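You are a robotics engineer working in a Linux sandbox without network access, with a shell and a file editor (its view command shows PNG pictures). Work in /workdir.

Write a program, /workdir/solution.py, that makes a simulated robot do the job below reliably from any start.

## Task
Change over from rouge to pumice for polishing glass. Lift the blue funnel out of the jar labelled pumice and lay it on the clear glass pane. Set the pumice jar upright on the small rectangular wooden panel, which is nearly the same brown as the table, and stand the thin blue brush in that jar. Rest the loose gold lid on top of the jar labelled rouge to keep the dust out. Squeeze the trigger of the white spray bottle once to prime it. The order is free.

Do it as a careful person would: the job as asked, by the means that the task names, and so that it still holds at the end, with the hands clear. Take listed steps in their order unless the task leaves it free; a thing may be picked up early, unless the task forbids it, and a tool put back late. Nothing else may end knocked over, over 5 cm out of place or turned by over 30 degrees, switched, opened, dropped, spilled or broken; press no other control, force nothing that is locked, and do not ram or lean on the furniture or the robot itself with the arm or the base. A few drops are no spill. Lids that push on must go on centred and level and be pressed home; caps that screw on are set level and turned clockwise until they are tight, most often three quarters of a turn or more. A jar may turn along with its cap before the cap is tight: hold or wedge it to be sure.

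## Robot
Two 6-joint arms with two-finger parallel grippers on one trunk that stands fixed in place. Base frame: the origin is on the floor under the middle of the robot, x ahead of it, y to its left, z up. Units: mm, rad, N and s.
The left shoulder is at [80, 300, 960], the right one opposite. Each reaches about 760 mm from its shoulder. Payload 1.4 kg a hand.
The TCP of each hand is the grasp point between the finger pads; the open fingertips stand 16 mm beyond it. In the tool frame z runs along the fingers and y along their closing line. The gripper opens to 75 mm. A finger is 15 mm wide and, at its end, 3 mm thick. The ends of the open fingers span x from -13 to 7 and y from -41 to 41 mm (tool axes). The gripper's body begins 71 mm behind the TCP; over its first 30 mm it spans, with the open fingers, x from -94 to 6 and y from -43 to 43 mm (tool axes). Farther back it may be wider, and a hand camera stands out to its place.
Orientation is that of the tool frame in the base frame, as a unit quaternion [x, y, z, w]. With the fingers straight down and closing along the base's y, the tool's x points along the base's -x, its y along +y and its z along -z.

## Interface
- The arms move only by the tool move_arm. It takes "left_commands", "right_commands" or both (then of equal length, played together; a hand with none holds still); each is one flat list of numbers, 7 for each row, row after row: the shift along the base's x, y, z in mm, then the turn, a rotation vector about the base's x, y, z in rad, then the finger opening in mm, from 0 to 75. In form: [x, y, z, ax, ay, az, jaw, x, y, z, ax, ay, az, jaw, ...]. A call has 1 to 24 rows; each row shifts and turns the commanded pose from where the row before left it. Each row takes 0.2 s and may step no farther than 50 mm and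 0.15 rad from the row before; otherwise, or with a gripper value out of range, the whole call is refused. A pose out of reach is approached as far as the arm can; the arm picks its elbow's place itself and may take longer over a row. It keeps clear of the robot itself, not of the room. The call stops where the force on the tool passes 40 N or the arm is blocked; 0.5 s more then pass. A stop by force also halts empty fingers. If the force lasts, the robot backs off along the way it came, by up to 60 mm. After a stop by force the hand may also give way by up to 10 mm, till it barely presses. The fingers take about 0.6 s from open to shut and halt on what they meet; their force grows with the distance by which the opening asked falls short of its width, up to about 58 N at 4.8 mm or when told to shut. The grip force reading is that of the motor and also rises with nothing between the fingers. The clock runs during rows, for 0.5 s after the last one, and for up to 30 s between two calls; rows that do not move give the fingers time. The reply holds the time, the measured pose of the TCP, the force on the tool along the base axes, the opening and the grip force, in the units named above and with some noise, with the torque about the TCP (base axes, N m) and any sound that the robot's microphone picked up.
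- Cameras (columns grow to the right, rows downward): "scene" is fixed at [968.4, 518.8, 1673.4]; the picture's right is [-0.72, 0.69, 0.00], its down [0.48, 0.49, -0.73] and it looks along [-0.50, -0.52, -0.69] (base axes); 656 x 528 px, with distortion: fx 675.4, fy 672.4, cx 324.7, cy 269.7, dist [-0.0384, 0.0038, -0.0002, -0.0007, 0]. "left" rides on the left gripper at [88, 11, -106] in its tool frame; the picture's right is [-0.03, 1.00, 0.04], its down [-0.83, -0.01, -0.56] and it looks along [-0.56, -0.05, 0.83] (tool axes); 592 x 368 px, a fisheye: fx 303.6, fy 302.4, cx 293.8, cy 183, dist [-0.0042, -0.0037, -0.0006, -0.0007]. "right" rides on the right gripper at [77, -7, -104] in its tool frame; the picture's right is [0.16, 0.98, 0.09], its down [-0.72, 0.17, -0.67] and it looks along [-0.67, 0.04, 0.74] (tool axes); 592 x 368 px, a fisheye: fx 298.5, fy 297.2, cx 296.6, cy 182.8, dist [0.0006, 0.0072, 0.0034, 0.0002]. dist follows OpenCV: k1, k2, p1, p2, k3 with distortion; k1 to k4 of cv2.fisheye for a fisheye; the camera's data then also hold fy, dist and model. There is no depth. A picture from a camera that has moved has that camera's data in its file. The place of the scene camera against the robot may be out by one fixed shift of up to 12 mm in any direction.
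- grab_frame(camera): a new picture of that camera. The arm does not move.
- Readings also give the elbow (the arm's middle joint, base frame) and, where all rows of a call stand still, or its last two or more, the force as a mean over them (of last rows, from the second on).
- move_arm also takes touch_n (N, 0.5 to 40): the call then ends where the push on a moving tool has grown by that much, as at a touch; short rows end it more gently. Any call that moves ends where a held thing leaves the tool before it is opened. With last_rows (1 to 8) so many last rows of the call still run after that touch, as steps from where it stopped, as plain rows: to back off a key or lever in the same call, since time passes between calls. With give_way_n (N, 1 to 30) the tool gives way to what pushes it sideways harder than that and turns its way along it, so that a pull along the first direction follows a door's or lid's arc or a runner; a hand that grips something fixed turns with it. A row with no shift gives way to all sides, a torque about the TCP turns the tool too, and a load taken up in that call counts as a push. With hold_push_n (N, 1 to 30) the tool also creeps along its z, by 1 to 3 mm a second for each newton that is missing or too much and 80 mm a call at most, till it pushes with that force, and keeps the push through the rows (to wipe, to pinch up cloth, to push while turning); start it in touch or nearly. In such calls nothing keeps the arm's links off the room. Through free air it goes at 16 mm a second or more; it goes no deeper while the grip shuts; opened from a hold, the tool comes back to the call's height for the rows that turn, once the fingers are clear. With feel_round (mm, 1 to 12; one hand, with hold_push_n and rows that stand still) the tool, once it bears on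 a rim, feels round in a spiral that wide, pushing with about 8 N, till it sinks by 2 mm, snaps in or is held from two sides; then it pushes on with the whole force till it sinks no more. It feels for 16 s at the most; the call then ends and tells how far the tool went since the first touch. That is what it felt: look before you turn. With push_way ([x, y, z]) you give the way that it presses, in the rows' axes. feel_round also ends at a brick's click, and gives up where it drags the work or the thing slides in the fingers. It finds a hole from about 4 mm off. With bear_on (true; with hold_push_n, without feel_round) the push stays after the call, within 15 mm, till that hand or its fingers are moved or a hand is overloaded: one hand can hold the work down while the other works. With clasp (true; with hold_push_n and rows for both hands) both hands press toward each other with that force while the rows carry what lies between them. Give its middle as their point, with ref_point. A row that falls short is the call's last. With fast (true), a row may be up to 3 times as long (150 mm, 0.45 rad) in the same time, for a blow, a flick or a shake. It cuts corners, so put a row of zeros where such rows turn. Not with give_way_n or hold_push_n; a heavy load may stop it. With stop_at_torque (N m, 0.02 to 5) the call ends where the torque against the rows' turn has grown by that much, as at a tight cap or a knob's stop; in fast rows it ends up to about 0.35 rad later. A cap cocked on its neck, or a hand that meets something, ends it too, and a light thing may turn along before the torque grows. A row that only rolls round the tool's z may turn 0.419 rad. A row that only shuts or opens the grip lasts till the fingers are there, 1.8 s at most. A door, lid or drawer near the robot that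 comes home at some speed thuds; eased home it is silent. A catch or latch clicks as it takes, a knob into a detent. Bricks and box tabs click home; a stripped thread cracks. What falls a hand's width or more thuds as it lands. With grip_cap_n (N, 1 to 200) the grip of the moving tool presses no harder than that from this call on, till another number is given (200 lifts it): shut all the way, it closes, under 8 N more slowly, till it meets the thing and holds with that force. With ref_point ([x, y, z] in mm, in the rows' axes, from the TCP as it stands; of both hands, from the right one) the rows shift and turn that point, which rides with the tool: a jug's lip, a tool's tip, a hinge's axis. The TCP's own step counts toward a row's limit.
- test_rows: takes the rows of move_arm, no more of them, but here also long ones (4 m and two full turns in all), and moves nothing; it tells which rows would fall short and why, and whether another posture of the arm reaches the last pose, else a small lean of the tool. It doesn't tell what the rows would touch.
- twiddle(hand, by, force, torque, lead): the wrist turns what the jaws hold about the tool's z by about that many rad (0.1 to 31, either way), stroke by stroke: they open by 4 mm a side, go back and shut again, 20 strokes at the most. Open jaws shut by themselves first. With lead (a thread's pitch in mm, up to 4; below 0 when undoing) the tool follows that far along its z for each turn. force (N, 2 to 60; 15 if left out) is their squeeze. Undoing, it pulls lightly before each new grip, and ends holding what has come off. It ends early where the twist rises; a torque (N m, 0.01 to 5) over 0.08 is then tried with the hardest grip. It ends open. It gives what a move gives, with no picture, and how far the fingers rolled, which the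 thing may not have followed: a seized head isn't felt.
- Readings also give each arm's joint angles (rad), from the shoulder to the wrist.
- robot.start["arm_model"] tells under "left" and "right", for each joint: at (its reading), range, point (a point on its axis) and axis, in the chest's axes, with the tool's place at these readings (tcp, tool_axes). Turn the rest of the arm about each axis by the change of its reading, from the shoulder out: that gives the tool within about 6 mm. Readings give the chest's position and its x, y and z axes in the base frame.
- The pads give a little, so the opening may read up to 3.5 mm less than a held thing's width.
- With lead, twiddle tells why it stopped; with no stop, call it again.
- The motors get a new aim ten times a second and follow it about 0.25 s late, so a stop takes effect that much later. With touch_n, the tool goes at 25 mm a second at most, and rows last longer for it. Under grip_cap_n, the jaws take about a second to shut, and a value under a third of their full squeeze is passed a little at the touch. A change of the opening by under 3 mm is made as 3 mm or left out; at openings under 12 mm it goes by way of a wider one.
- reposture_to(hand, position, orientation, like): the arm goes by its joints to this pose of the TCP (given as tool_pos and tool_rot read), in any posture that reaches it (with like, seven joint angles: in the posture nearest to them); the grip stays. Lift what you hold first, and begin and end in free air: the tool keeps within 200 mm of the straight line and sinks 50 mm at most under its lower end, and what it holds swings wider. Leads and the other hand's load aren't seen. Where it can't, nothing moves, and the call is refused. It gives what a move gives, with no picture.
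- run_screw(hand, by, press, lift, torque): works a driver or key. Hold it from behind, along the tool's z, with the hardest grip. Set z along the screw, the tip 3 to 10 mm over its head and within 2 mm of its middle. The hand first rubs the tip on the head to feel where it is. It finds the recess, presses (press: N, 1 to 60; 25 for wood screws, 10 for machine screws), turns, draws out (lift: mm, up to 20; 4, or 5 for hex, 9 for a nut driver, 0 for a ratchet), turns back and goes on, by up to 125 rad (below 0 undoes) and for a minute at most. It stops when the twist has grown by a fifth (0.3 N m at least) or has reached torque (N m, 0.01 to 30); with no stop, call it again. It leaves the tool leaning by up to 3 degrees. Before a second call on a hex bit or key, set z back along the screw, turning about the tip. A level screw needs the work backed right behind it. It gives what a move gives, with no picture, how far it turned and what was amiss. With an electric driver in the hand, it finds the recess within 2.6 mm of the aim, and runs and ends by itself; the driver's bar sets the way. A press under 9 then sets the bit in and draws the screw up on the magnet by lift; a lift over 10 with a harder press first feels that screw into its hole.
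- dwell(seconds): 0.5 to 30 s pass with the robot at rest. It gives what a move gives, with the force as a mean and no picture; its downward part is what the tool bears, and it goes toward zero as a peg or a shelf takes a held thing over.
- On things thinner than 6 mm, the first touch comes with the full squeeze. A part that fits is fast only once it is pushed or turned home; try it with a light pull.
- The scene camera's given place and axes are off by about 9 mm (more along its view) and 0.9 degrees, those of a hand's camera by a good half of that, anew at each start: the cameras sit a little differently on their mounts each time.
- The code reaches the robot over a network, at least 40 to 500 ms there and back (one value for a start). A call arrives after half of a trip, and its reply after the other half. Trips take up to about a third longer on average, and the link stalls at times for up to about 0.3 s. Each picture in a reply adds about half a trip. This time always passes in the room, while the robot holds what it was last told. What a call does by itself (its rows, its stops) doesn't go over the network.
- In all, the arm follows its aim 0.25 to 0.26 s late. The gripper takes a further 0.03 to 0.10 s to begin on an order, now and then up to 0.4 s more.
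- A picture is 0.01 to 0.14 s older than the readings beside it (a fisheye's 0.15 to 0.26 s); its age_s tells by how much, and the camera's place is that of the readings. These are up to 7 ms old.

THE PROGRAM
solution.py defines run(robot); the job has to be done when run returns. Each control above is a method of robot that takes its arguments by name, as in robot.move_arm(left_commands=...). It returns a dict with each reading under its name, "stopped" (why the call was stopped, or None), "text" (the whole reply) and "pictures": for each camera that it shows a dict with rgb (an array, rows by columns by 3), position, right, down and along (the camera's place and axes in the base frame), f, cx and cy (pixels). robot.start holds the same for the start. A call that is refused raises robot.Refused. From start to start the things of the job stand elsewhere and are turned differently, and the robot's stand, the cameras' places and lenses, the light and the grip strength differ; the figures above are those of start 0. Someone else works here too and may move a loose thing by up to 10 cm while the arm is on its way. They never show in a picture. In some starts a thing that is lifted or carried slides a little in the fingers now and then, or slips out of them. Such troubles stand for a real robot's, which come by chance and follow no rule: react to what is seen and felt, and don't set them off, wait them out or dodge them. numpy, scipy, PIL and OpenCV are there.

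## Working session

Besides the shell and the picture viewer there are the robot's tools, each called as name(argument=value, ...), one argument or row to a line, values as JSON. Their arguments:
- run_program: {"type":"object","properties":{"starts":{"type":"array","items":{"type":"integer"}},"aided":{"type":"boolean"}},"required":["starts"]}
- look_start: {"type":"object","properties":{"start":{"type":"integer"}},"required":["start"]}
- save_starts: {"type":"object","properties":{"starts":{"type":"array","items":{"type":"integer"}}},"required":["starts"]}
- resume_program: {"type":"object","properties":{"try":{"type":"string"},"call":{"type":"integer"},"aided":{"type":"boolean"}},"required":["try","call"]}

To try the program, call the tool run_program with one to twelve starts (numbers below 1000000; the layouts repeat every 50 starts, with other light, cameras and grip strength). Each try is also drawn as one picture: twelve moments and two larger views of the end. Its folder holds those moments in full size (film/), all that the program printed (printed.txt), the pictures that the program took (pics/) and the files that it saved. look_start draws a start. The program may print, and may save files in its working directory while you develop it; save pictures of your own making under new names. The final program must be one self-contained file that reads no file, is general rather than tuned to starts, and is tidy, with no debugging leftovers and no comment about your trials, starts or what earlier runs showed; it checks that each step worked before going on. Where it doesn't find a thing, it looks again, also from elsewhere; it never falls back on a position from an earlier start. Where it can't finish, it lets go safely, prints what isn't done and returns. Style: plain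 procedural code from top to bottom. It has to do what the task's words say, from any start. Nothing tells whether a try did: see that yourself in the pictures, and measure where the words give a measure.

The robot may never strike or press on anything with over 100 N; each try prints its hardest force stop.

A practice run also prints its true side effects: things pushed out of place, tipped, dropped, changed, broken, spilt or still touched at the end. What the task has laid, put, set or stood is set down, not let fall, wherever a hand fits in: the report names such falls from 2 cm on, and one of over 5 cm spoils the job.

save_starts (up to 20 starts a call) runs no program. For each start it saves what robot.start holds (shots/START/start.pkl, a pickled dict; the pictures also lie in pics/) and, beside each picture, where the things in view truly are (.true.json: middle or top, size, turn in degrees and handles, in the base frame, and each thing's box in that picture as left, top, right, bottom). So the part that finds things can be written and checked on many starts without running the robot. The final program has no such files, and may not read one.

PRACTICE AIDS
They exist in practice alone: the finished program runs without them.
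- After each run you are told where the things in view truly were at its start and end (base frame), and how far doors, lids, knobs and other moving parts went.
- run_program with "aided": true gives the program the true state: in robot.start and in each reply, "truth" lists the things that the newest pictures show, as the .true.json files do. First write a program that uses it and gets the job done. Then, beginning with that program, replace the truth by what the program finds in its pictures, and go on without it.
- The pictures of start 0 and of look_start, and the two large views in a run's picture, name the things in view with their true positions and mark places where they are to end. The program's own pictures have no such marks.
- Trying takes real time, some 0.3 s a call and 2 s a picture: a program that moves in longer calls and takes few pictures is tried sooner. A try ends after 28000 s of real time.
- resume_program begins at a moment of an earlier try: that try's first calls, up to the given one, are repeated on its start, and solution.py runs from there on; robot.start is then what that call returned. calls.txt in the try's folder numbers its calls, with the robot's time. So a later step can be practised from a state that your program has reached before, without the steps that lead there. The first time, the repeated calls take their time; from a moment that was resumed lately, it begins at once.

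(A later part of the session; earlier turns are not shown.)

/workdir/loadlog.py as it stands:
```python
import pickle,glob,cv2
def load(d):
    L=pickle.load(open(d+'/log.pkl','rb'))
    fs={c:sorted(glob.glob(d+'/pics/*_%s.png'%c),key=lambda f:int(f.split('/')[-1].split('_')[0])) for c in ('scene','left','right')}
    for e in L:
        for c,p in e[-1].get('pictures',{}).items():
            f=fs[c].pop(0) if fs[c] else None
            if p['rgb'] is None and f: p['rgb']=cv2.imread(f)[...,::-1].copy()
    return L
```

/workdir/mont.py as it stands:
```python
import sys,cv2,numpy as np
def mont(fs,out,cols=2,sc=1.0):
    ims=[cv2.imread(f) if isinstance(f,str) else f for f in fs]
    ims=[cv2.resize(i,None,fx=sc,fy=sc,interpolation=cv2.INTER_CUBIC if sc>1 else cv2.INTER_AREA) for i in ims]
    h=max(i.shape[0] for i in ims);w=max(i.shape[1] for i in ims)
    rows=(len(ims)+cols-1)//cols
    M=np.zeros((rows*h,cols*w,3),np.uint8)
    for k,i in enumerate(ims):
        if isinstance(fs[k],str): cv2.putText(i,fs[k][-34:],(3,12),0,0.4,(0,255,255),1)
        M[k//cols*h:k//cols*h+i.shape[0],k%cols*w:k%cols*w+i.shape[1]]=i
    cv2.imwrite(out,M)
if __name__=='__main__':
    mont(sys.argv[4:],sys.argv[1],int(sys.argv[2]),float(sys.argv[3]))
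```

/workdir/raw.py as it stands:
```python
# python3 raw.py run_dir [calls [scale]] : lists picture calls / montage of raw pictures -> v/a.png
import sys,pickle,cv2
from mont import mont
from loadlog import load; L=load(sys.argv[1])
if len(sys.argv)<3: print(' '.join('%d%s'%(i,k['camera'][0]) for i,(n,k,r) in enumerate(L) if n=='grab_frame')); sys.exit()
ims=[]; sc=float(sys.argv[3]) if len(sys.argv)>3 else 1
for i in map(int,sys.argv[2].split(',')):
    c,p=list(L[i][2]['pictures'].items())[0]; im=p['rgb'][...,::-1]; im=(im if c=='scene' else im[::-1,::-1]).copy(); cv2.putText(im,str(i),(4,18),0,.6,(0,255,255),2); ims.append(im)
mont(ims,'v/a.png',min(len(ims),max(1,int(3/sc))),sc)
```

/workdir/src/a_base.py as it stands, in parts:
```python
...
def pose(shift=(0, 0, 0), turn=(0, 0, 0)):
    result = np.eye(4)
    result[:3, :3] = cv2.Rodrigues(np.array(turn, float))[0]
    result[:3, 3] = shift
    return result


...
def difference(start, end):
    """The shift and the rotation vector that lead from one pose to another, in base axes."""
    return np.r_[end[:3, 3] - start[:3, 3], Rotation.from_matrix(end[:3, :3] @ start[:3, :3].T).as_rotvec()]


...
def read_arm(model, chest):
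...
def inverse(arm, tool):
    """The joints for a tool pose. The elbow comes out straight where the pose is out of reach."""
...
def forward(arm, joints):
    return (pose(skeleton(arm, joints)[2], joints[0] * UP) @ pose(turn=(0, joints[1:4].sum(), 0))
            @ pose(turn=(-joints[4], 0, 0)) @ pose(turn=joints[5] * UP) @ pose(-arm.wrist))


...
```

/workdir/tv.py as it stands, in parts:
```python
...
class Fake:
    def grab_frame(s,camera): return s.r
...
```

```bash
cd /workdir; export OMP_NUM_THREADS=1; python3 raw.py runs/009_start6; time python3 replay.py runs/009_start6 34,36,39 1.6
```

```text
4l 6l 8r 10r 12l 15r 17s 19r 21r 36r 39r 49r
 call
    r = getattr(s.r, n)(**k, **({'extra': extra} if _D.replay and n == 'grab_frame' else {})); _D.log.append((n, dict(k, extra=extra), r)); return r
  File "/workdir/replay.py", line 25, in call
    c=list(r['pictures'])[0]; j=dict(D.w.joints); pend.append((M['take_picture'](D.w,c,r),r['pictures'][c]['rgb'],s.i)); D.w.joints=j
      ~~~~~~~~~~~~~~~~~~~^^^
IndexError: list index out of range

 17 found rouge jar 1.35 [578.8 -148.9 -0.07]
 17 found lid 2.66 [441.8 -269.3 0.01]
 17 found brush 2.52 [506.7 79.7 4.5]
 17 found pane 1.31 [745.8 -43.9 -0.03]
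 17 found panel 2.14 [644.3 186.7 -0.04]
 17 grip lid 0.12 right [0.07 0.18 1.8 0.68 0.02 -0.03]
      saw LID 0.34 [443.2 -268.4 0.17]
      saw LID 0.39 [443.7 -268.0 0.21]
 30 lower [10.3 7.6 7.5 6.2 4.1 1.8]
 31 shut lid 46.60
 33 line up lid [136.8 119.6 43.8 -0.00 -0.00 0.21]
 33 Traceback (most recent call last):
  File "dev.py", line 1224, in run
    try: _run(_Rec(robot))
         ~~~~^^^^^^^^^^^^^
  File "dev.py", line 1176, in run
    put(w, name)
    ~~~^^^^^^^^^
  File "dev.py", line 1074, in put
    over, seated = line_up(w, name)
                   ~~~~~~~^^^^^^^^^
  File "dev.py", line 1049, in line_up
    go_near(w, hand, higher if within_reach(w.arms[hand], joints_for(w, hand, higher)) else poses[0])
    ~~~~~~~^^^^^^^^^^^^^^^^^^^^^^^^^^^^^^^^^^^^^^^^^^^^^^^^^^^^^^^^^^^^^^^^^^^^^^^^^^^^^^^^^^^^^^^^^^
  File "dev.py", line 754, in go_near
    elif not travel(w, hand, joints_for(w, hand, target), opening):
             ~~~~~~^^^^^^^^^^^^^^^^^^^^^^^^^^^^^^^^^^^^^^^^^^^^^^^
  File "dev.py", line 746, in travel
    follow(w, hand, [forward(arm, joints) for joints in best], opening, still=1)
    ~~~~~~^^^^^^^^^^^^^^^^^^^^^^^^^^^^^^^^^^^^^^^^^^^^^^^^^^^^^^^^^^^^^^^^^^^^^^
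  File "dev.py", line 623, in follow
    reply = w.robot.move_arm(**commands, **options)
  File "dev.py", line 1219, in call
    r = getattr(s.r, n)(**k, **({'extra': extra} if _D.replay and n == 'grab_frame' else {})); _D.log.append((n, dict(k, extra=extra), r)); return r
  File "/workdir/replay.py", line 25, in call
    c=list(r['pictures'])[0]; j=dict(D.w.joints); pend.append((M['take_picture'](D.w,c,r),r['pictures'][c]['rgb'],s.i)); D.w.joints=j
      ~~~~~~~~~~~~~~~~~~~^^^
IndexError: list index out of range

 33 end cpu 91.41
real	1m32.037s
user	1m31.369s
sys	0m0.440s
```

View /workdir/v/a.png

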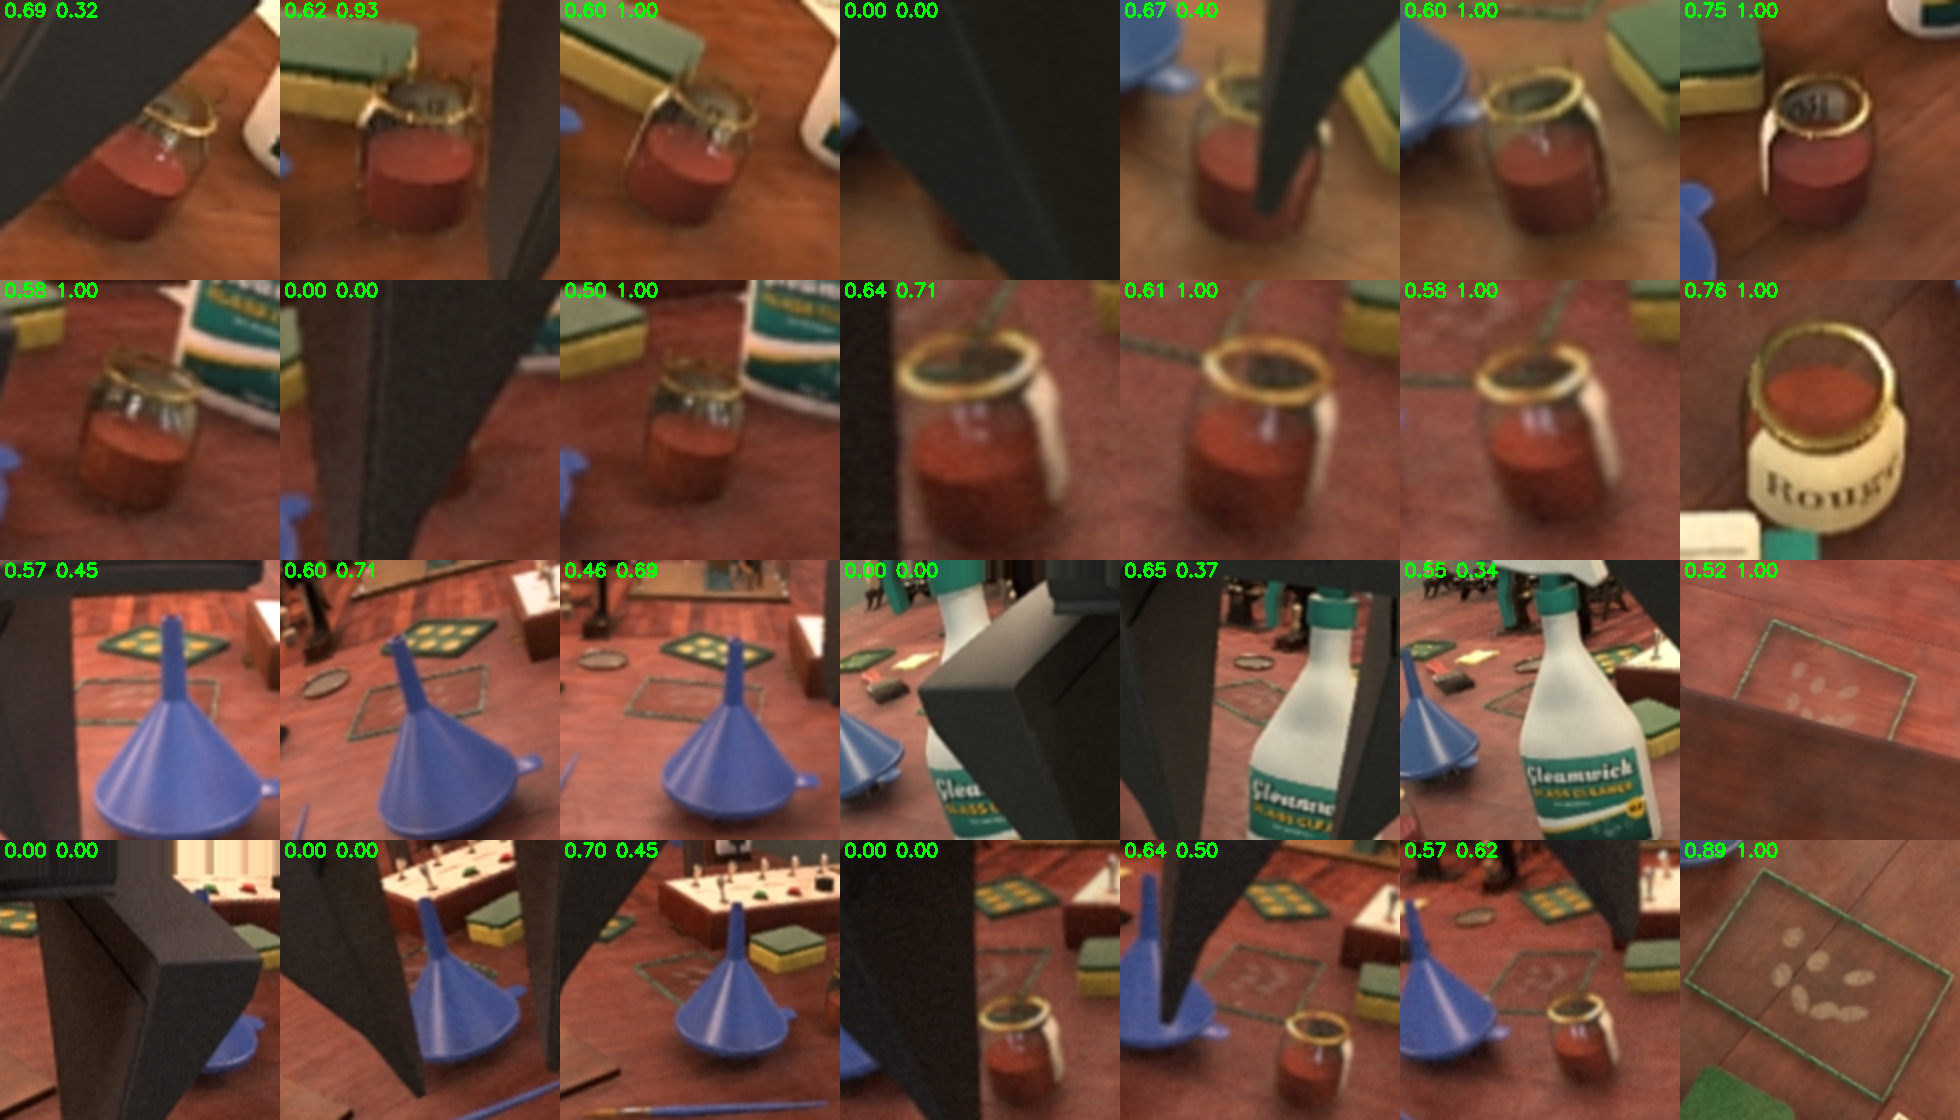

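```bash
cd /workdir; cat > tr.py <<'E'
import sys,pickle,numpy as np
np.set_printoptions(precision=3,suppress=True,linewidth=220)
L=pickle.load(open(sys.argv[1]+'/log.pkl','rb')); a,b=map(int,sys.argv[2:4]); h=sys.argv[4]; names=sys.argv[5:]
for i in range(a,min(b+1,len(L))):
    n,k,r=L[i]; s='%d %s %.1f '%(i,n[:4],r.get('clock',-1))
    if h+'_commands' in k:
        c=np.array(k[h+'_commands']).reshape(-1,7); s+='%d rows %s '%(len(c),np.round(c[:,:3].sum(0),1))
    if h+'_tool_pos' in r: s+='pos %s F %s gap %.1f q %s'%(r[h+'_tool_pos'],r[h+'_contact_force'],r[h+'_finger_gap'],np.array(r[h+'_joint angles'])[[0,1,3,4,5,6]])
    for c,p in r.get('pictures',{}).items(): s+=' %s age %.2f at %s'%(c,p.get('age_s',-1),np.round(p['position'],1))
    for t in r.get('truth',[]) if n!='move_arm' else []:
        if any(x==t['name'] for x in names): s+=' %s %s %s'%(t['name'],t.get('middle'),t.get('turn',t.get('turned','')))
    if r.get('stopped'): s+=' STOP '+r['stopped']
    print(s)
E
python3 -c "
import pickle
L=pickle.load(open('runs/009_start6/log.pkl','rb')); print(L[36][2].keys()); print(L[36][2]['truth'][:2]); print(L[36][2]['text'][:600]); print(L[35][2]['text'])"; python3 tr.py runs/009_start6 31 49 right lid
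```

```text
dict_keys(['stopped', 'text', 'taken', 'truth', 'pictures'])
[{'name': 'spray bottle trigger', 'centre': [658.0, -291.0, 1108.0], 'handles': [[664.0, -287.0, 1102.0]], 'moves': 'turns', 'axis': [-0.62, 0.79, 0.0], 'pivot': [655.0, -294.0, 1130.0], 'now': -0.0, 'shut_open': [0.0, 20.0]}, {'name': 'funnel', 'centre': [591.0, -4.0, 971.0], 'size': [135.0, 115.0, 125.0], 'yaw': -94.0, 'tilt': 1, 'foot_top_z': [907.0, 1035.0]}]
taken
clock: 117.6
left_tool_pos: [251.0, 416.2, 1126.9]
left_tool_rot: [-0.258, 0.935, 0.066, 0.233]
left_contact_force: [1.5, -0.1, 2.7]
left_torque: [0.03, 0.06, -0.06]
left_finger_gap: 13.6
left_grip_force: 0.2
left_joint angles: [-0.545, -0.291, 0.0, 1.48, 1.463, 1.571, -0.007]
left_elbow: [12.1, 271.0, 1212.9]
right_tool_pos: [574.6, -153.9, 1002.7]
right_tool_rot: [-0.152, 0.954, 0.034, 0.257]
right_contact_force: [-10.5, -3.6, -5.4]
right_torque: [0.03, -0.05, 0.01]
right_finger_gap: 46.6
right_grip_force: 16.6
right_joint angles: [0.278, 0.878, 0.0, 0.51, 1.232, 1.567, -0.035]
right_elbow: [274.1, -239.2, 1128.9]
right joints allow a turn about the tool's z of: [2.094, -2.094]
chest position: [-0.1, -0.2, 959.8]
chest axes: [[1.0, 0.0, 0.0], [0.0, 1.0, 0.0], [0.0, 0.0, 1.0]]
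31 move 106.5 3 rows [0. 0. 0.] pos [438.8, -270.4, 895.2] F [-0.2, -1.0, 0.1] gap 46.6 q [ 0.082  0.173  2.023  0.428  1.573 -0.024]
32 move 108.1 3 rows [ 0.  0. 45.] pos [436.9, -270.9, 931.3] F [0.1, 0.2, -3.0] gap 46.6 q [ 0.079  0.134  1.909  0.595  1.569 -0.024]
33 move 109.2 1 rows [1.9 0.4 9. ] pos [438.2, -270.0, 940.1] F [0.0, -0.5, -3.2] gap 46.6 q [ 0.082  0.124  1.89   0.613  1.571 -0.024]
34 move 115.1 24 rows [113.4  88.6  68.8] pos [552.8, -183.3, 1018.7] F [3.8, -0.1, 2.0] gap 46.6 q [ 0.234  0.679  0.796  1.14   1.566 -0.037]
35 move 117.6 8 rows [ 22.5  27.9 -17. ] pos [574.6, -153.9, 1002.7] F [-10.5, -3.6, -5.4] gap 46.6 q [ 0.278  0.878  0.51   1.232  1.567 -0.035]
36 grab -1.0  right age 0.19 at [ 465.1 -201.1 1050.4] lid None 
37 move 120.3 2 rows [ -0.6   4.8 -15.9] pos [575.9, -149.3, 976.0] F [6.9, 0.9, 1.4] gap 46.6 q [ 0.284  0.857  0.651  1.133  1.564 -0.035]
38 move 121.5 1 rows [-1.7  0.5 11. ] pos [573.9, -148.9, 988.5] F [8.8, 2.9, 2.2] gap 46.6 q [ 0.286  0.84   0.635  1.148  1.564 -0.026]
39 grab -1.0  right age 0.18 at [ 465.2 -196.5 1036.6] lid None 
40 move 124.0 1 rows [ 0.5 -2.3 -1. ] pos [573.3, -148.5, 1001.4] F [-7.3, -2.4, -2.8] gap 46.6 q [ 0.286  0.878  0.513  1.227  1.566 -0.021]
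41 move 125.0 1 rows [  1.6  -3.3 -14.5] pos [575.1, -152.2, 979.7] F [2.8, 0.6, 0.6] gap 46.6 q [ 0.279  0.946  0.459  1.265  1.567 -0.021]
42 move 126.3 1 rows [-1.8  0.1  3.6] pos [574.6, -150.1, 984.4] F [-5.4, -2.0, -2.1] gap 46.6 q [ 0.284  0.981  0.372  1.316  1.569 -0.019]
43 move 127.5 1 rows [ 0.2 -1.3  2.5] pos [576.1, -152.5, 980.2] F [5.5, 2.5, 1.8] gap 46.6 q [ 0.279  0.967  0.417  1.288  1.566 -0.023]
44 move 128.6 1 rows [-1.2  0.9  7.3] pos [573.9, -152.6, 981.0] F [5.0, 1.5, -0.2] gap 46.6 q [ 0.281  0.965  0.414  1.297  1.567 -0.028]
45 move 129.9 1 rows [1.  1.  6.5] pos [574.7, -153.2, 992.5] F [5.6, 2.6, -0.3] gap 46.6 q [ 0.279  0.939  0.424  1.286  1.566 -0.031]
46 move 131.1 1 rows [ 0.2  1.5 -5.3] pos [574.5, -150.9, 997.9] F [-0.3, 0.0, 1.3] gap 46.6 q [ 0.283  0.974  0.333  1.335  1.566 -0.03 ]
47 move 132.2 1 rows [  0.3  -0.9 -10.7] pos [573.9, -153.1, 984.0] F [-7.3, -1.9, -3.0] gap 46.6 q [ 0.279  0.948  0.44   1.281  1.566 -0.028]
48 move 133.3 1 rows [0.8 1.2 2.7] pos [574.9, -151.5, 987.5] F [-8.5, -2.8, -2.6] gap 46.6 q [ 0.281  0.962  0.398  1.3    1.566 -0.026]
49 grab -1.0  right age 0.20 at [ 467.4 -197.6 1040.2] lid None 
```

```bash
cd /workdir; cat > solution.py <<'E'
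import numpy as np
def run(robot):
    def show(tag,r): print(tag,r['clock'],r['right_tool_pos'],r['right_contact_force'],np.array(r['right_joint angles'])[[0,1,3,4]])
    def mv(d,n=1,still=0):
        r=robot.move_arm(right_commands=[*(np.array(d)/n),0,0,0,0]*n+[0,0,0,0,0,0,0]*still); show('mv %s'%(d,),r)
    def dw(n):
        for i in range(n): show(' dw',robot.dwell(seconds=0.5))
    show('s',robot.start); dw(4)
    mv([-0.6,4.8,-10],2); dw(4)
    mv([0,0,10]); dw(4)
    mv([0,-5,0]); dw(3)
    mv([0,0,0]); mv([0,0,0]); mv([0,0,0])
    mv([0,0,-10],8); dw(3)
    mv([0,0,10],8); dw(3)
    mv([0,-20,0],2); dw(3)
E
```

```text
(no output)
```

resume_program(
  try="009_start6",
  call=35,
)

```text
start 6: the program ran to its end; ended at 166 s after 33 calls; force stops 0; side effects: rouge jar/cap is still touched; picture: runs/010_start6/film.png
truly, at the start (base frame, mm): spray bottle trigger middle [658.0, -291.0, 1108.0], turned to -0.0 degrees (shut 0.0, open 20.0); funnel middle [591.0, -4.0, 971.0], turned -94.0 degrees; spare glass pane middle [744.0, -45.0, 885.0], turned -178.0 degrees; jar of pumice middle [592.0, 6.0, 921.0], turned -94.0 degrees; spare floor panel middle [644.0, 185.0, 887.0], turned -166.0 degrees; art brush middle [506.0, 77.0, 887.0], turned 73.0 degrees; lid middle [441.0, -270.0, 890.0], turned -115.0 degrees; jar of rouge middle [579.0, -148.0, 921.0], turned 50.0 degrees; spares drawer middle [629.0, 414.0, 744.0], slid to 0.0 (shut 0.0, open 330.0); open tin of wax middle [553.0, 570.0, 892.0], turned -94.0 degrees; spray bottle middle [629.0, -314.0, 1017.0], turned -142.0 degrees; rubber stamp middle [641.0, -424.0, 921.0], turned -106.0 degrees; cloth drawer middle [590.0, -125.0, 744.0], slid to 0.0 (shut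 0.0, open 330.0); brass title plate middle [756.0, 475.0, 885.0], turned -97.0 degrees; paint brush middle [810.0, 270.0, 891.0], turned -96.0 degrees
truly, at the end (base frame, mm): spray bottle trigger middle [658.0, -291.0, 1108.0], turned to -0.0 degrees (shut 0.0, open 20.0); funnel middle [591.0, -4.0, 971.0], turned -94.0 degrees; spare glass pane middle [744.0, -45.0, 885.0], turned -178.0 degrees; jar of pumice middle [592.0, 6.0, 921.0], turned -94.0 degrees; spare floor panel middle [644.0, 185.0, 887.0], turned -166.0 degrees; art brush middle [506.0, 77.0, 887.0], turned 73.0 degrees; lid middle [577.0, -167.0, 983.0], turned -103.0 degrees; jar of rouge middle [579.0, -148.0, 921.0], turned 50.0 degrees; spray bottle middle [629.0, -314.0, 1017.0], turned -142.0 degrees; sponge middle [756.0, -198.0, 899.0]; cloth drawer middle [590.0, -125.0, 744.0], slid to 0.0 (shut 0.0, open 330.0); rubber stamp middle [641.0, -424.0, 921.0], turned -106.0 degrees; start button middle [858.0, -223.0, 942.0], slid to -0.0 (shut 0.0, open 4.0); mains switch middle [871.0, -160.0, 957.0], turned to 48.0 degrees (shut 0.0, open 48.0); stop button middle [854.0, -287.0, 942.0], slid to -0.0 (shut 0.0, open 4.0); speed dial middle [853.0, -351.0, 947.0], turned to 0.0 degrees (shut 0.0, open 90.0)
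truly, parts that move: spray bottle trigger turns from 0 (shut) to 20 (open) degrees: -0 at the start, -0 to -0 on the way, -0 at the end; spares drawer slides from 0 (shut) to 330 (open) mm: 0 at the start, 0 to 0 on the way, 0 at the end; cloth drawer slides from 0 (shut) to 330 (open) mm: 0 at the start, 0 to 0 on the way, 0 at the end; zero button slides from 0 (shut) to 4 (open) mm: -0 at the start, -0 to -0 on the way, -0 at the end; model lamp switch turns from 0 (shut) to 48 (open) degrees: 48 at the start, 48 to 48 on the way, 48 at the end; speed dial turns from 0 (shut) to 90 (open) degrees: 0 at the start, 0 to 0 on the way, 0 at the end; start button slides from 0 (shut) to 4 (open) mm: -0 at the start, -0 to -0 on the way, -0 at the end; mains switch turns from 0 (shut) to 48 (open) degrees: 48 at the start, 48 to 48 on the way, 48 at the end
-1.9] [0.278 0.876 0.51  1.232]
 dw 121.9 [574.6, -154.0, 1002.9] [-5.3, -1.7, -1.8] [0.278 0.876 0.51  1.232]
 dw 123.3 [574.6, -154.0, 1002.9] [-5.5, -1.6, -2.2] [0.278 0.876 0.51  1.232]
mv [-0.6, 4.8, -10] 124.7 [574.8, -148.7, 980.0] [6.9, 1.0, 1.6] [0.288 0.876 0.599 1.171]
 dw 126.2 [574.7, -148.7, 979.9] [6.7, 1.5, 1.5] [0.288 0.876 0.599 1.171]
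 dw 127.7 [574.7, -148.7, 979.9] [5.3, 2.1, 1.1] [0.288 0.876 0.599 1.171]
 dw 129.2 [574.7, -148.7, 979.9] [7.1, 1.2, 1.0] [0.288 0.876 0.599 1.171]
 dw 130.6 [574.7, -148.7, 979.9] [6.4, 2.0, 1.2] [0.288 0.876 0.599 1.171]
mv [0, 0, 10] 131.7 [575.0, -146.5, 1008.3] [-8.1, -3.3, -3.6] [0.291 0.883 0.48  1.239]
 dw 133.1 [575.1, -146.5, 1008.5] [-5.3, -2.4, -1.3] [0.291 0.883 0.48  1.237]
 dw 134.4 [575.1, -146.5, 1008.5] [-6.6, -1.3, -1.8] [0.291 0.883 0.48  1.237]
 dw 135.9 [575.1, -146.5, 1008.5] [-6.4, -1.7, -1.8] [0.291 0.883 0.48  1.237]
 dw 137.4 [575.1, -146.5, 1008.5] [-6.8, -1.3, -1.9] [0.291 0.883 0.48  1.237]
mv [0, -5, 0] 138.6 [575.3, -151.9, 999.7] [7.6, 2.5, 1.9] [0.281 0.887 0.503 1.23 ]
 dw 140.1 [575.2, -151.9, 998.6] [1.6, 0.5, 1.0] [0.281 0.887 0.506 1.23 ]
 dw 141.4 [575.2, -151.9, 998.6] [1.2, 0.9, 1.0] [0.281 0.887 0.506 1.23 ]
 dw 142.8 [575.2, -151.9, 998.6] [2.0, 1.4, 1.9] [0.281 0.887 0.506 1.23 ]
mv [0, 0, 0] 144.0 [575.2, -151.9, 998.6] [1.8, 1.2, -0.1] [0.281 0.887 0.506 1.23 ]
mv [0, 0, 0] 145.1 [575.2, -151.9, 998.6] [0.5, 1.2, 1.5] [0.281 0.887 0.506 1.23 ]
mv [0, 0, 0] 146.3 [575.2, -151.9, 998.6] [2.6, -0.1, 1.0] [0.281 0.887 0.506 1.23 ]
mv [0, 0, -10] 148.8 [575.4, -153.2, 982.3] [1.3, 1.5, -0.4] [0.279 0.864 0.614 1.162]
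 dw 150.2 [575.4, -153.2, 982.5] [6.4, 1.7, 1.4] [0.279 0.862 0.614 1.162]
 dw 151.6 [575.4, -153.2, 982.5] [6.5, 1.3, 1.9] [0.279 0.862 0.614 1.162]
 dw 152.9 [575.4, -153.2, 982.5] [5.6, 1.7, 0.8] [0.279 0.862 0.614 1.162]
mv [0, 0, 10] 155.5 [575.4, -152.1, 1003.1] [-6.0, -1.8, -2.5] [0.281 0.871 0.52  1.218]
 dw 156.9 [575.4, -152.1, 1003.1] [-6.6, -2.1, -3.0] [0.281 0.871 0.52  1.218]
 dw 158.3 [575.4, -152.1, 1003.1] [-6.9, -1.5, -2.0] [0.281 0.871 0.52  1.218]
 dw 159.7 [575.4, -152.1, 1003.1] [-6.0, -1.4, -3.3] [0.281 0.871 0.52  1.218]
mv [0, -20, 0] 161.1 [575.0, -172.1, 990.0] [12.8, 4.0, 3.9] [0.243 0.85  0.604 1.19 ]
 dw 162.5 [575.2, -172.4, 990.3] [6.2, 3.2, 2.9] [0.243 0.848 0.606 1.189]
 dw 163.9 [575.2, -172.4, 990.3] [7.1, 2.6, 1.7] [0.243 0.848 0.606 1.189]
 dw 165.4 [575.2, -172.4, 990.3] [7.0, 2.7, 1.3] [0.243 0.848 0.606 1.189]
```

```bash
cd /workdir; sed -i "s/t.get('middle'),t.get('turn',t.get('turned',''))/t.get('centre'),(t.get('yaw'),t.get('tilt'))/" tr.py; python3 tr.py runs/009_start6 35 49 right lid | grep -B1 grab | cut -c1-150; python3 tr.py runs/009_start0 32 62 right lid "jar of rouge"| cut -c1-170;  python3 raw.py runs/009_start6 36,39,49 1
```

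```text
35 move 117.6 8 rows [ 22.5  27.9 -17. ] pos [574.6, -153.9, 1002.7] F [-10.5, -3.6, -5.4] gap 46.6 q [ 0.278  0.878  0.51   1.232  1.567 -0.035]
36 grab -1.0  right age 0.19 at [ 465.1 -201.1 1050.4] lid [579.0, -153.0, 994.0] (-104.0, 0)
--
38 move 121.5 1 rows [-1.7  0.5 11. ] pos [573.9, -148.9, 988.5] F [8.8, 2.9, 2.2] gap 46.6 q [ 0.286  0.84   0.635  1.148  1.564 -0.026]
39 grab -1.0  right age 0.18 at [ 465.2 -196.5 1036.6] lid [576.0, -146.0, 981.0] (-103.0, 1)
--
48 move 133.3 1 rows [0.8 1.2 2.7] pos [574.9, -151.5, 987.5] F [-8.5, -2.8, -2.6] gap 46.6 q [ 0.281  0.962  0.398  1.3    1.566 -0.026]
49 grab -1.0  right age 0.20 at [ 467.4 -197.6 1040.2] lid [583.0, -152.0, 976.0] (-104.0, 1)
32 move 100.5 1 rows [ 2.9  0.7 10.1] pos [468.0, -292.0, 935.7] F [-1.9, 0.7, -3.0] gap 46.6 q [0.026 0.387 1.532 0.885 1.595 0.035]
33 move 105.4 20 rows [ 48.6 131.3  51.2] pos [517.1, -161.9, 995.6] F [-5.9, -2.6, -2.7] gap 46.6 q [0.298 0.745 0.733 1.318 1.59  0.026]
34 grab -1.0  right age 0.17 at [ 413.7 -195.6 1066.8] lid [526.0, -162.0, 990.0] (-105.0, 0) jar of rouge [519.0, -156.0, 919.0] (-66.0, 0)
35 move 107.3 2 rows [ -9.    5.4 -13.1] pos [508.8, -157.6, 972.7] F [0.1, -1.0, -0.5] gap 46.6 q [0.311 0.726 0.853 1.258 1.588 0.023]
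36 move 108.3 1 rows [-0.7  0.6 10.6] pos [509.2, -158.0, 983.4] F [-0.2, 0.3, -1.3] gap 46.6 q [0.309 0.695 0.869 1.243 1.587 0.023]
37 move 109.3 1 rows [-0.8  0.7 -0.7] pos [508.7, -156.3, 983.5] F [11.1, 2.8, 3.1] gap 46.6 q [0.312 0.693 0.869 1.241 1.587 0.024]
38 move 110.3 1 rows [-0.4 -0.7 -0.7] pos [507.8, -156.8, 983.9] F [6.3, 1.8, 2.1] gap 46.6 q [0.312 0.689 0.874 1.241 1.587 0.024]
39 grab -1.0  right age 0.19 at [ 406.  -191.7 1056. ] lid [513.0, -153.0, 979.0] (-103.0, 0) jar of rouge [519.0, -156.0, 919.0] (-66.0, 0)
40 move 112.2 1 rows [ 4.3 -2.9 -1.5] pos [509.7, -157.1, 991.2] F [-6.4, -2.0, -3.2] gap 46.6 q [0.311 0.691 0.845 1.257 1.587 0.028]
41 move 113.1 1 rows [ 2.7 -2.3 -9.3] pos [512.1, -159.1, 982.7] F [-6.9, -2.3, -2.5] gap 46.6 q [0.305 0.719 0.827 1.265 1.588 0.028]
42 grab -1.0  right age 0.19 at [ 410.2 -193.1 1055.8] lid [518.0, -155.0, 977.0] (-104.0, 1) jar of rouge [519.0, -156.0, 919.0] (-66.0, 0)
43 move 114.8 1 rows [-0.2 -0.6 -0.4] pos [512.1, -159.1, 982.7] F [-5.4, -1.1, -2.6] gap 46.6 q [0.305 0.719 0.827 1.265 1.588 0.028]
44 move 115.8 1 rows [-0.1 -0.8 -0.4] pos [512.4, -160.1, 982.8] F [1.9, 0.2, 2.6] gap 46.6 q [0.304 0.719 0.827 1.265 1.588 0.028]
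45 grab -1.0  right age 0.19 at [ 410.2 -193.8 1055.5] lid [518.0, -156.0, 977.0] (-104.0, 1) jar of rouge [519.0, -156.0, 919.0] (-66.0, 0)
46 move 117.4 1 rows [-0.5 -0.  -9.6] pos [512.5, -162.0, 962.9] F [-1.5, -0.1, -2.1] gap 46.6 q [0.3   0.712 0.918 1.197 1.588 0.021]
47 move 118.3 1 rows [-0.6  2.1 10.5] pos [509.1, -161.1, 965.9] F [-3.6, -1.1, -6.3] gap 46.6 q [0.304 0.712 0.908 1.218 1.588 0.021]
48 move 119.4 1 rows [2.7 1.1 7.7] pos [512.6, -160.3, 974.4] F [10.8, 3.7, 1.8] gap 46.6 q [0.304 0.703 0.89  1.216 1.588 0.026]
49 move 120.4 1 rows [-0.4  0.2 -2.5] pos [511.0, -160.2, 971.7] F [7.2, 2.1, 0.5] gap 46.6 q [0.304 0.696 0.911 1.206 1.588 0.028]
50 move 121.4 1 rows [ 0.5  0.1 -2.5] pos [512.3, -159.9, 971.0] F [12.3, 3.7, 3.7] gap 46.6 q [0.304 0.696 0.915 1.197 1.588 0.028]
51 move 122.4 1 rows [-0.2 -0.1 -2.5] pos [511.5, -160.4, 967.0] F [6.3, 2.5, 0.2] gap 46.6 q [0.304 0.695 0.935 1.185 1.588 0.026]
52 move 123.4 1 rows [ 0.2  0.2 -2.5] pos [512.0, -160.4, 963.7] F [7.3, 1.4, 0.2] gap 46.6 q [0.302 0.695 0.946 1.173 1.588 0.026]
53 move 124.3 1 rows [-0.1  0.3 -2.5] pos [512.3, -160.7, 962.1] F [13.6, 3.0, 2.6] gap 46.6 q [0.302 0.689 0.963 1.157 1.588 0.026]
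54 move 125.3 1 rows [-0.2  0.5 -2.5] pos [511.8, -160.5, 961.7] F [6.9, 1.4, 2.6] gap 46.6 q [0.304 0.682 0.976 1.15  1.588 0.026]
55 move 126.3 1 rows [ 0.1  0.3 -2.5] pos [511.4, -160.4, 961.4] F [6.6, 1.2, 1.8] gap 46.6 q [0.304 0.677 0.986 1.143 1.588 0.026]
56 move 127.2 1 rows [ 0.3  0.3 -2.5] pos [511.4, -160.2, 961.2] F [0.1, -1.7, 1.6] gap 46.6 q [0.305 0.675 0.99  1.138 1.592 0.028]
57 grab -1.0  right age 0.18 at [ 409.  -194.  1033.2] lid [514.0, -156.0, 957.0] (-104.0, 0) jar of rouge [514.0, -157.0, 919.0] (-66.0, 0)
58 grab -1.0  right age 0.17 at [ 409.  -194.  1033.3] lid [514.0, -156.0, 957.0] (-104.0, 0) jar of rouge [514.0, -157.0, 919.0] (-66.0, 0)
59 move 129.6 3 rows [0. 0. 0.] pos [513.8, -158.5, 962.0] F [5.1, 0.9, 2.4] gap 71.5 q [0.307 0.675 0.991 1.127 1.592 0.026]
60 move 131.2 4 rows [-21.3  -7.6  54.9] pos [494.8, -163.5, 1014.7] F [-0.4, -0.6, -2.1] gap 71.5 q [0.309 0.637 0.838 1.319 1.592 0.031]
61 grab -1.0  right age 0.17 at [ 391.3 -197.2 1085.6] lid [514.0, -157.0, 957.0] (-104.0, 0) jar of rouge [514.0, -157.0, 919.0] (-66.0, 0)
62 grab -1.0  scene age 0.09 at [ 968.4  518.8 1673.4] lid [514.0, -157.0, 957.0] (-104.0, 0) jar of rouge [514.0, -157.0, 919.0] (-66.0, 0)
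```

View /workdir/v/a.png

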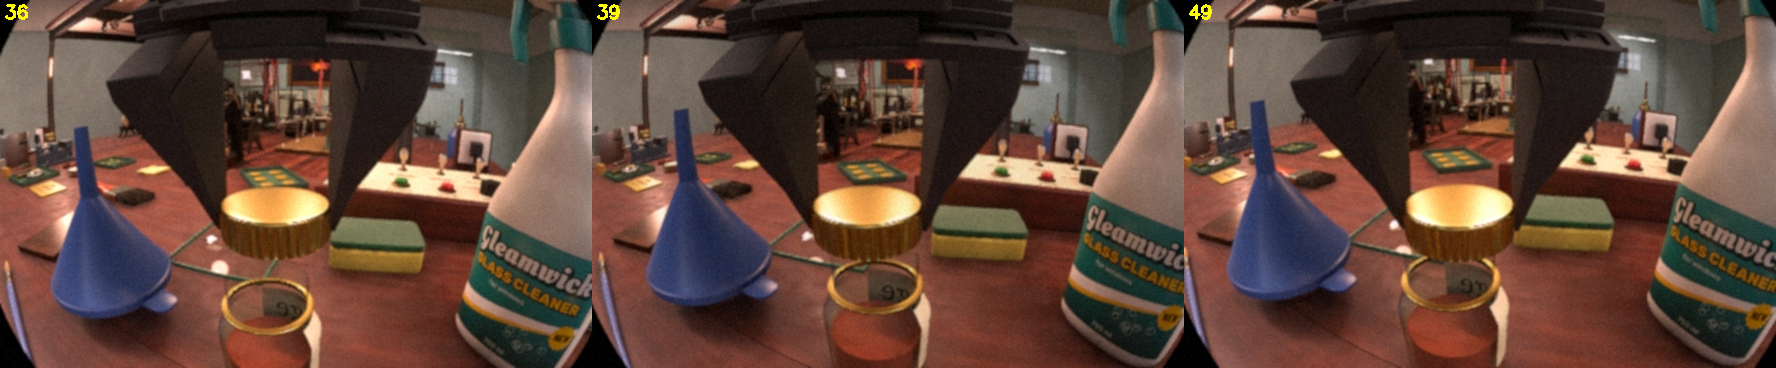

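```bash
cd /workdir; cat src/a_base.py > solution.py; cat >> solution.py <<'E'
import pickle
def run(robot):
    s=robot.start
    arm=SimpleNamespace(**ARM)
    rd=lambda r: pose(r['right_tool_pos'], Rotation.from_quat(r['right_tool_rot']).as_rotvec())
    r=robot.move_arm(right_commands=[-20,-5,10,0,0,0,0]*3)
    aim=rd(r); q=inverse(arm,aim); log=[]
    for j in range(6):
        for d in (3,1,-1,-1,-1,-1,-3,1,1,1,1,-1):
            q[j]+=d*0.01*(0.5 if j==0 else 1 if j<3 else 1.5); new=forward(arm,q); st=difference(aim,new); aim=new
            r=robot.move_arm(right_commands=[*map(float,st),0]); p=robot.grab_frame(camera='right'); p['pictures']['right']['rgb']=None
            log.append((j,q.copy(),r,p))
    pickle.dump(log,open('ex.pkl','wb'))
E
python3 - <<'E'
import pickle,numpy as np
exec(open('src/a_base.py').read())
s=pickle.load(open('runs/009_start6/log.pkl','rb'))[0][2]
a=read_arm(s['arm_model']['right'],np.array(s['chest position']))
open('solution.py','a').write('ARM={k:np.array(v) for k,v in %r.items()}\n'%({k:np.array(v).tolist() for k,v in vars(a).items()},))
E
```

```text
(no output)
```

resume_program(
  try="009_start6",
  call=35,
  aided=true,
)

```text
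start 6: the program ran to its end; ended at 246 s after 145 calls; force stops 0; side effects: rouge jar/cap is still touched; picture: runs/011_start6/film.png
truly, at the start (base frame, mm): spray bottle trigger middle [658.0, -291.0, 1108.0], turned to -0.0 degrees (shut 0.0, open 20.0); funnel middle [591.0, -4.0, 971.0], turned -94.0 degrees; spare glass pane middle [744.0, -45.0, 885.0], turned -178.0 degrees; jar of pumice middle [592.0, 6.0, 921.0], turned -94.0 degrees; spare floor panel middle [644.0, 185.0, 887.0], turned -166.0 degrees; art brush middle [506.0, 77.0, 887.0], turned 73.0 degrees; lid middle [441.0, -270.0, 890.0], turned -115.0 degrees; jar of rouge middle [579.0, -148.0, 921.0], turned 50.0 degrees; spares drawer middle [629.0, 414.0, 744.0], slid to 0.0 (shut 0.0, open 330.0); open tin of wax middle [553.0, 570.0, 892.0], turned -94.0 degrees; spray bottle middle [629.0, -314.0, 1017.0], turned -142.0 degrees; rubber stamp middle [641.0, -424.0, 921.0], turned -106.0 degrees; cloth drawer middle [590.0, -125.0, 744.0], slid to 0.0 (shut 0.0, open 330.0); brass title plate middle [756.0, 475.0, 885.0], turned -97.0 degrees; paint brush middle [810.0, 270.0, 891.0], turned -96.0 degrees
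truly, at the end (base frame, mm): spray bottle trigger middle [658.0, -291.0, 1108.0], turned to -0.0 degrees (shut 0.0, open 20.0); funnel middle [591.0, -4.0, 971.0], turned -94.0 degrees; spare glass pane middle [744.0, -45.0, 885.0], turned -178.0 degrees; jar of pumice middle [592.0, 6.0, 921.0], turned -94.0 degrees; spare floor panel middle [644.0, 185.0, 887.0], turned -166.0 degrees; art brush middle [506.0, 77.0, 887.0], turned 73.0 degrees; lid middle [519.0, -163.0, 1018.0], turned -104.0 degrees; jar of rouge middle [579.0, -148.0, 921.0], turned 50.0 degrees; spray bottle middle [629.0, -314.0, 1017.0], turned -142.0 degrees; sponge middle [756.0, -198.0, 899.0]; cloth drawer middle [590.0, -125.0, 744.0], slid to 0.0 (shut 0.0, open 330.0); rubber stamp middle [641.0, -424.0, 921.0], turned -106.0 degrees; start button middle [858.0, -223.0, 942.0], slid to -0.0 (shut 0.0, open 4.0); mains switch middle [871.0, -160.0, 957.0], turned to 48.0 degrees (shut 0.0, open 48.0); stop button middle [854.0, -287.0, 942.0], slid to -0.0 (shut 0.0, open 4.0); speed dial middle [853.0, -351.0, 947.0], turned to 0.0 degrees (shut 0.0, open 90.0)
truly, parts that move: spray bottle trigger turns from 0 (shut) to 20 (open) degrees: -0 at the start, -0 to -0 on the way, -0 at the end; spares drawer slides from 0 (shut) to 330 (open) mm: 0 at the start, 0 to 0 on the way, 0 at the end; cloth drawer slides from 0 (shut) to 330 (open) mm: 0 at the start, 0 to 0 on the way, 0 at the end; start button slides from 0 (shut) to 4 (open) mm: -0 at the start, -0 to -0 on the way, -0 at the end; mains switch turns from 0 (shut) to 48 (open) degrees: 48 at the start, 48 to 48 on the way, 48 at the end; stop button slides from 0 (shut) to 4 (open) mm: -0 at the start, -0 to -0 on the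 way, -0 at the end; speed dial turns from 0 (shut) to 90 (open) degrees: 0 at the start, 0 to 0 on the way, 0 at the end
```

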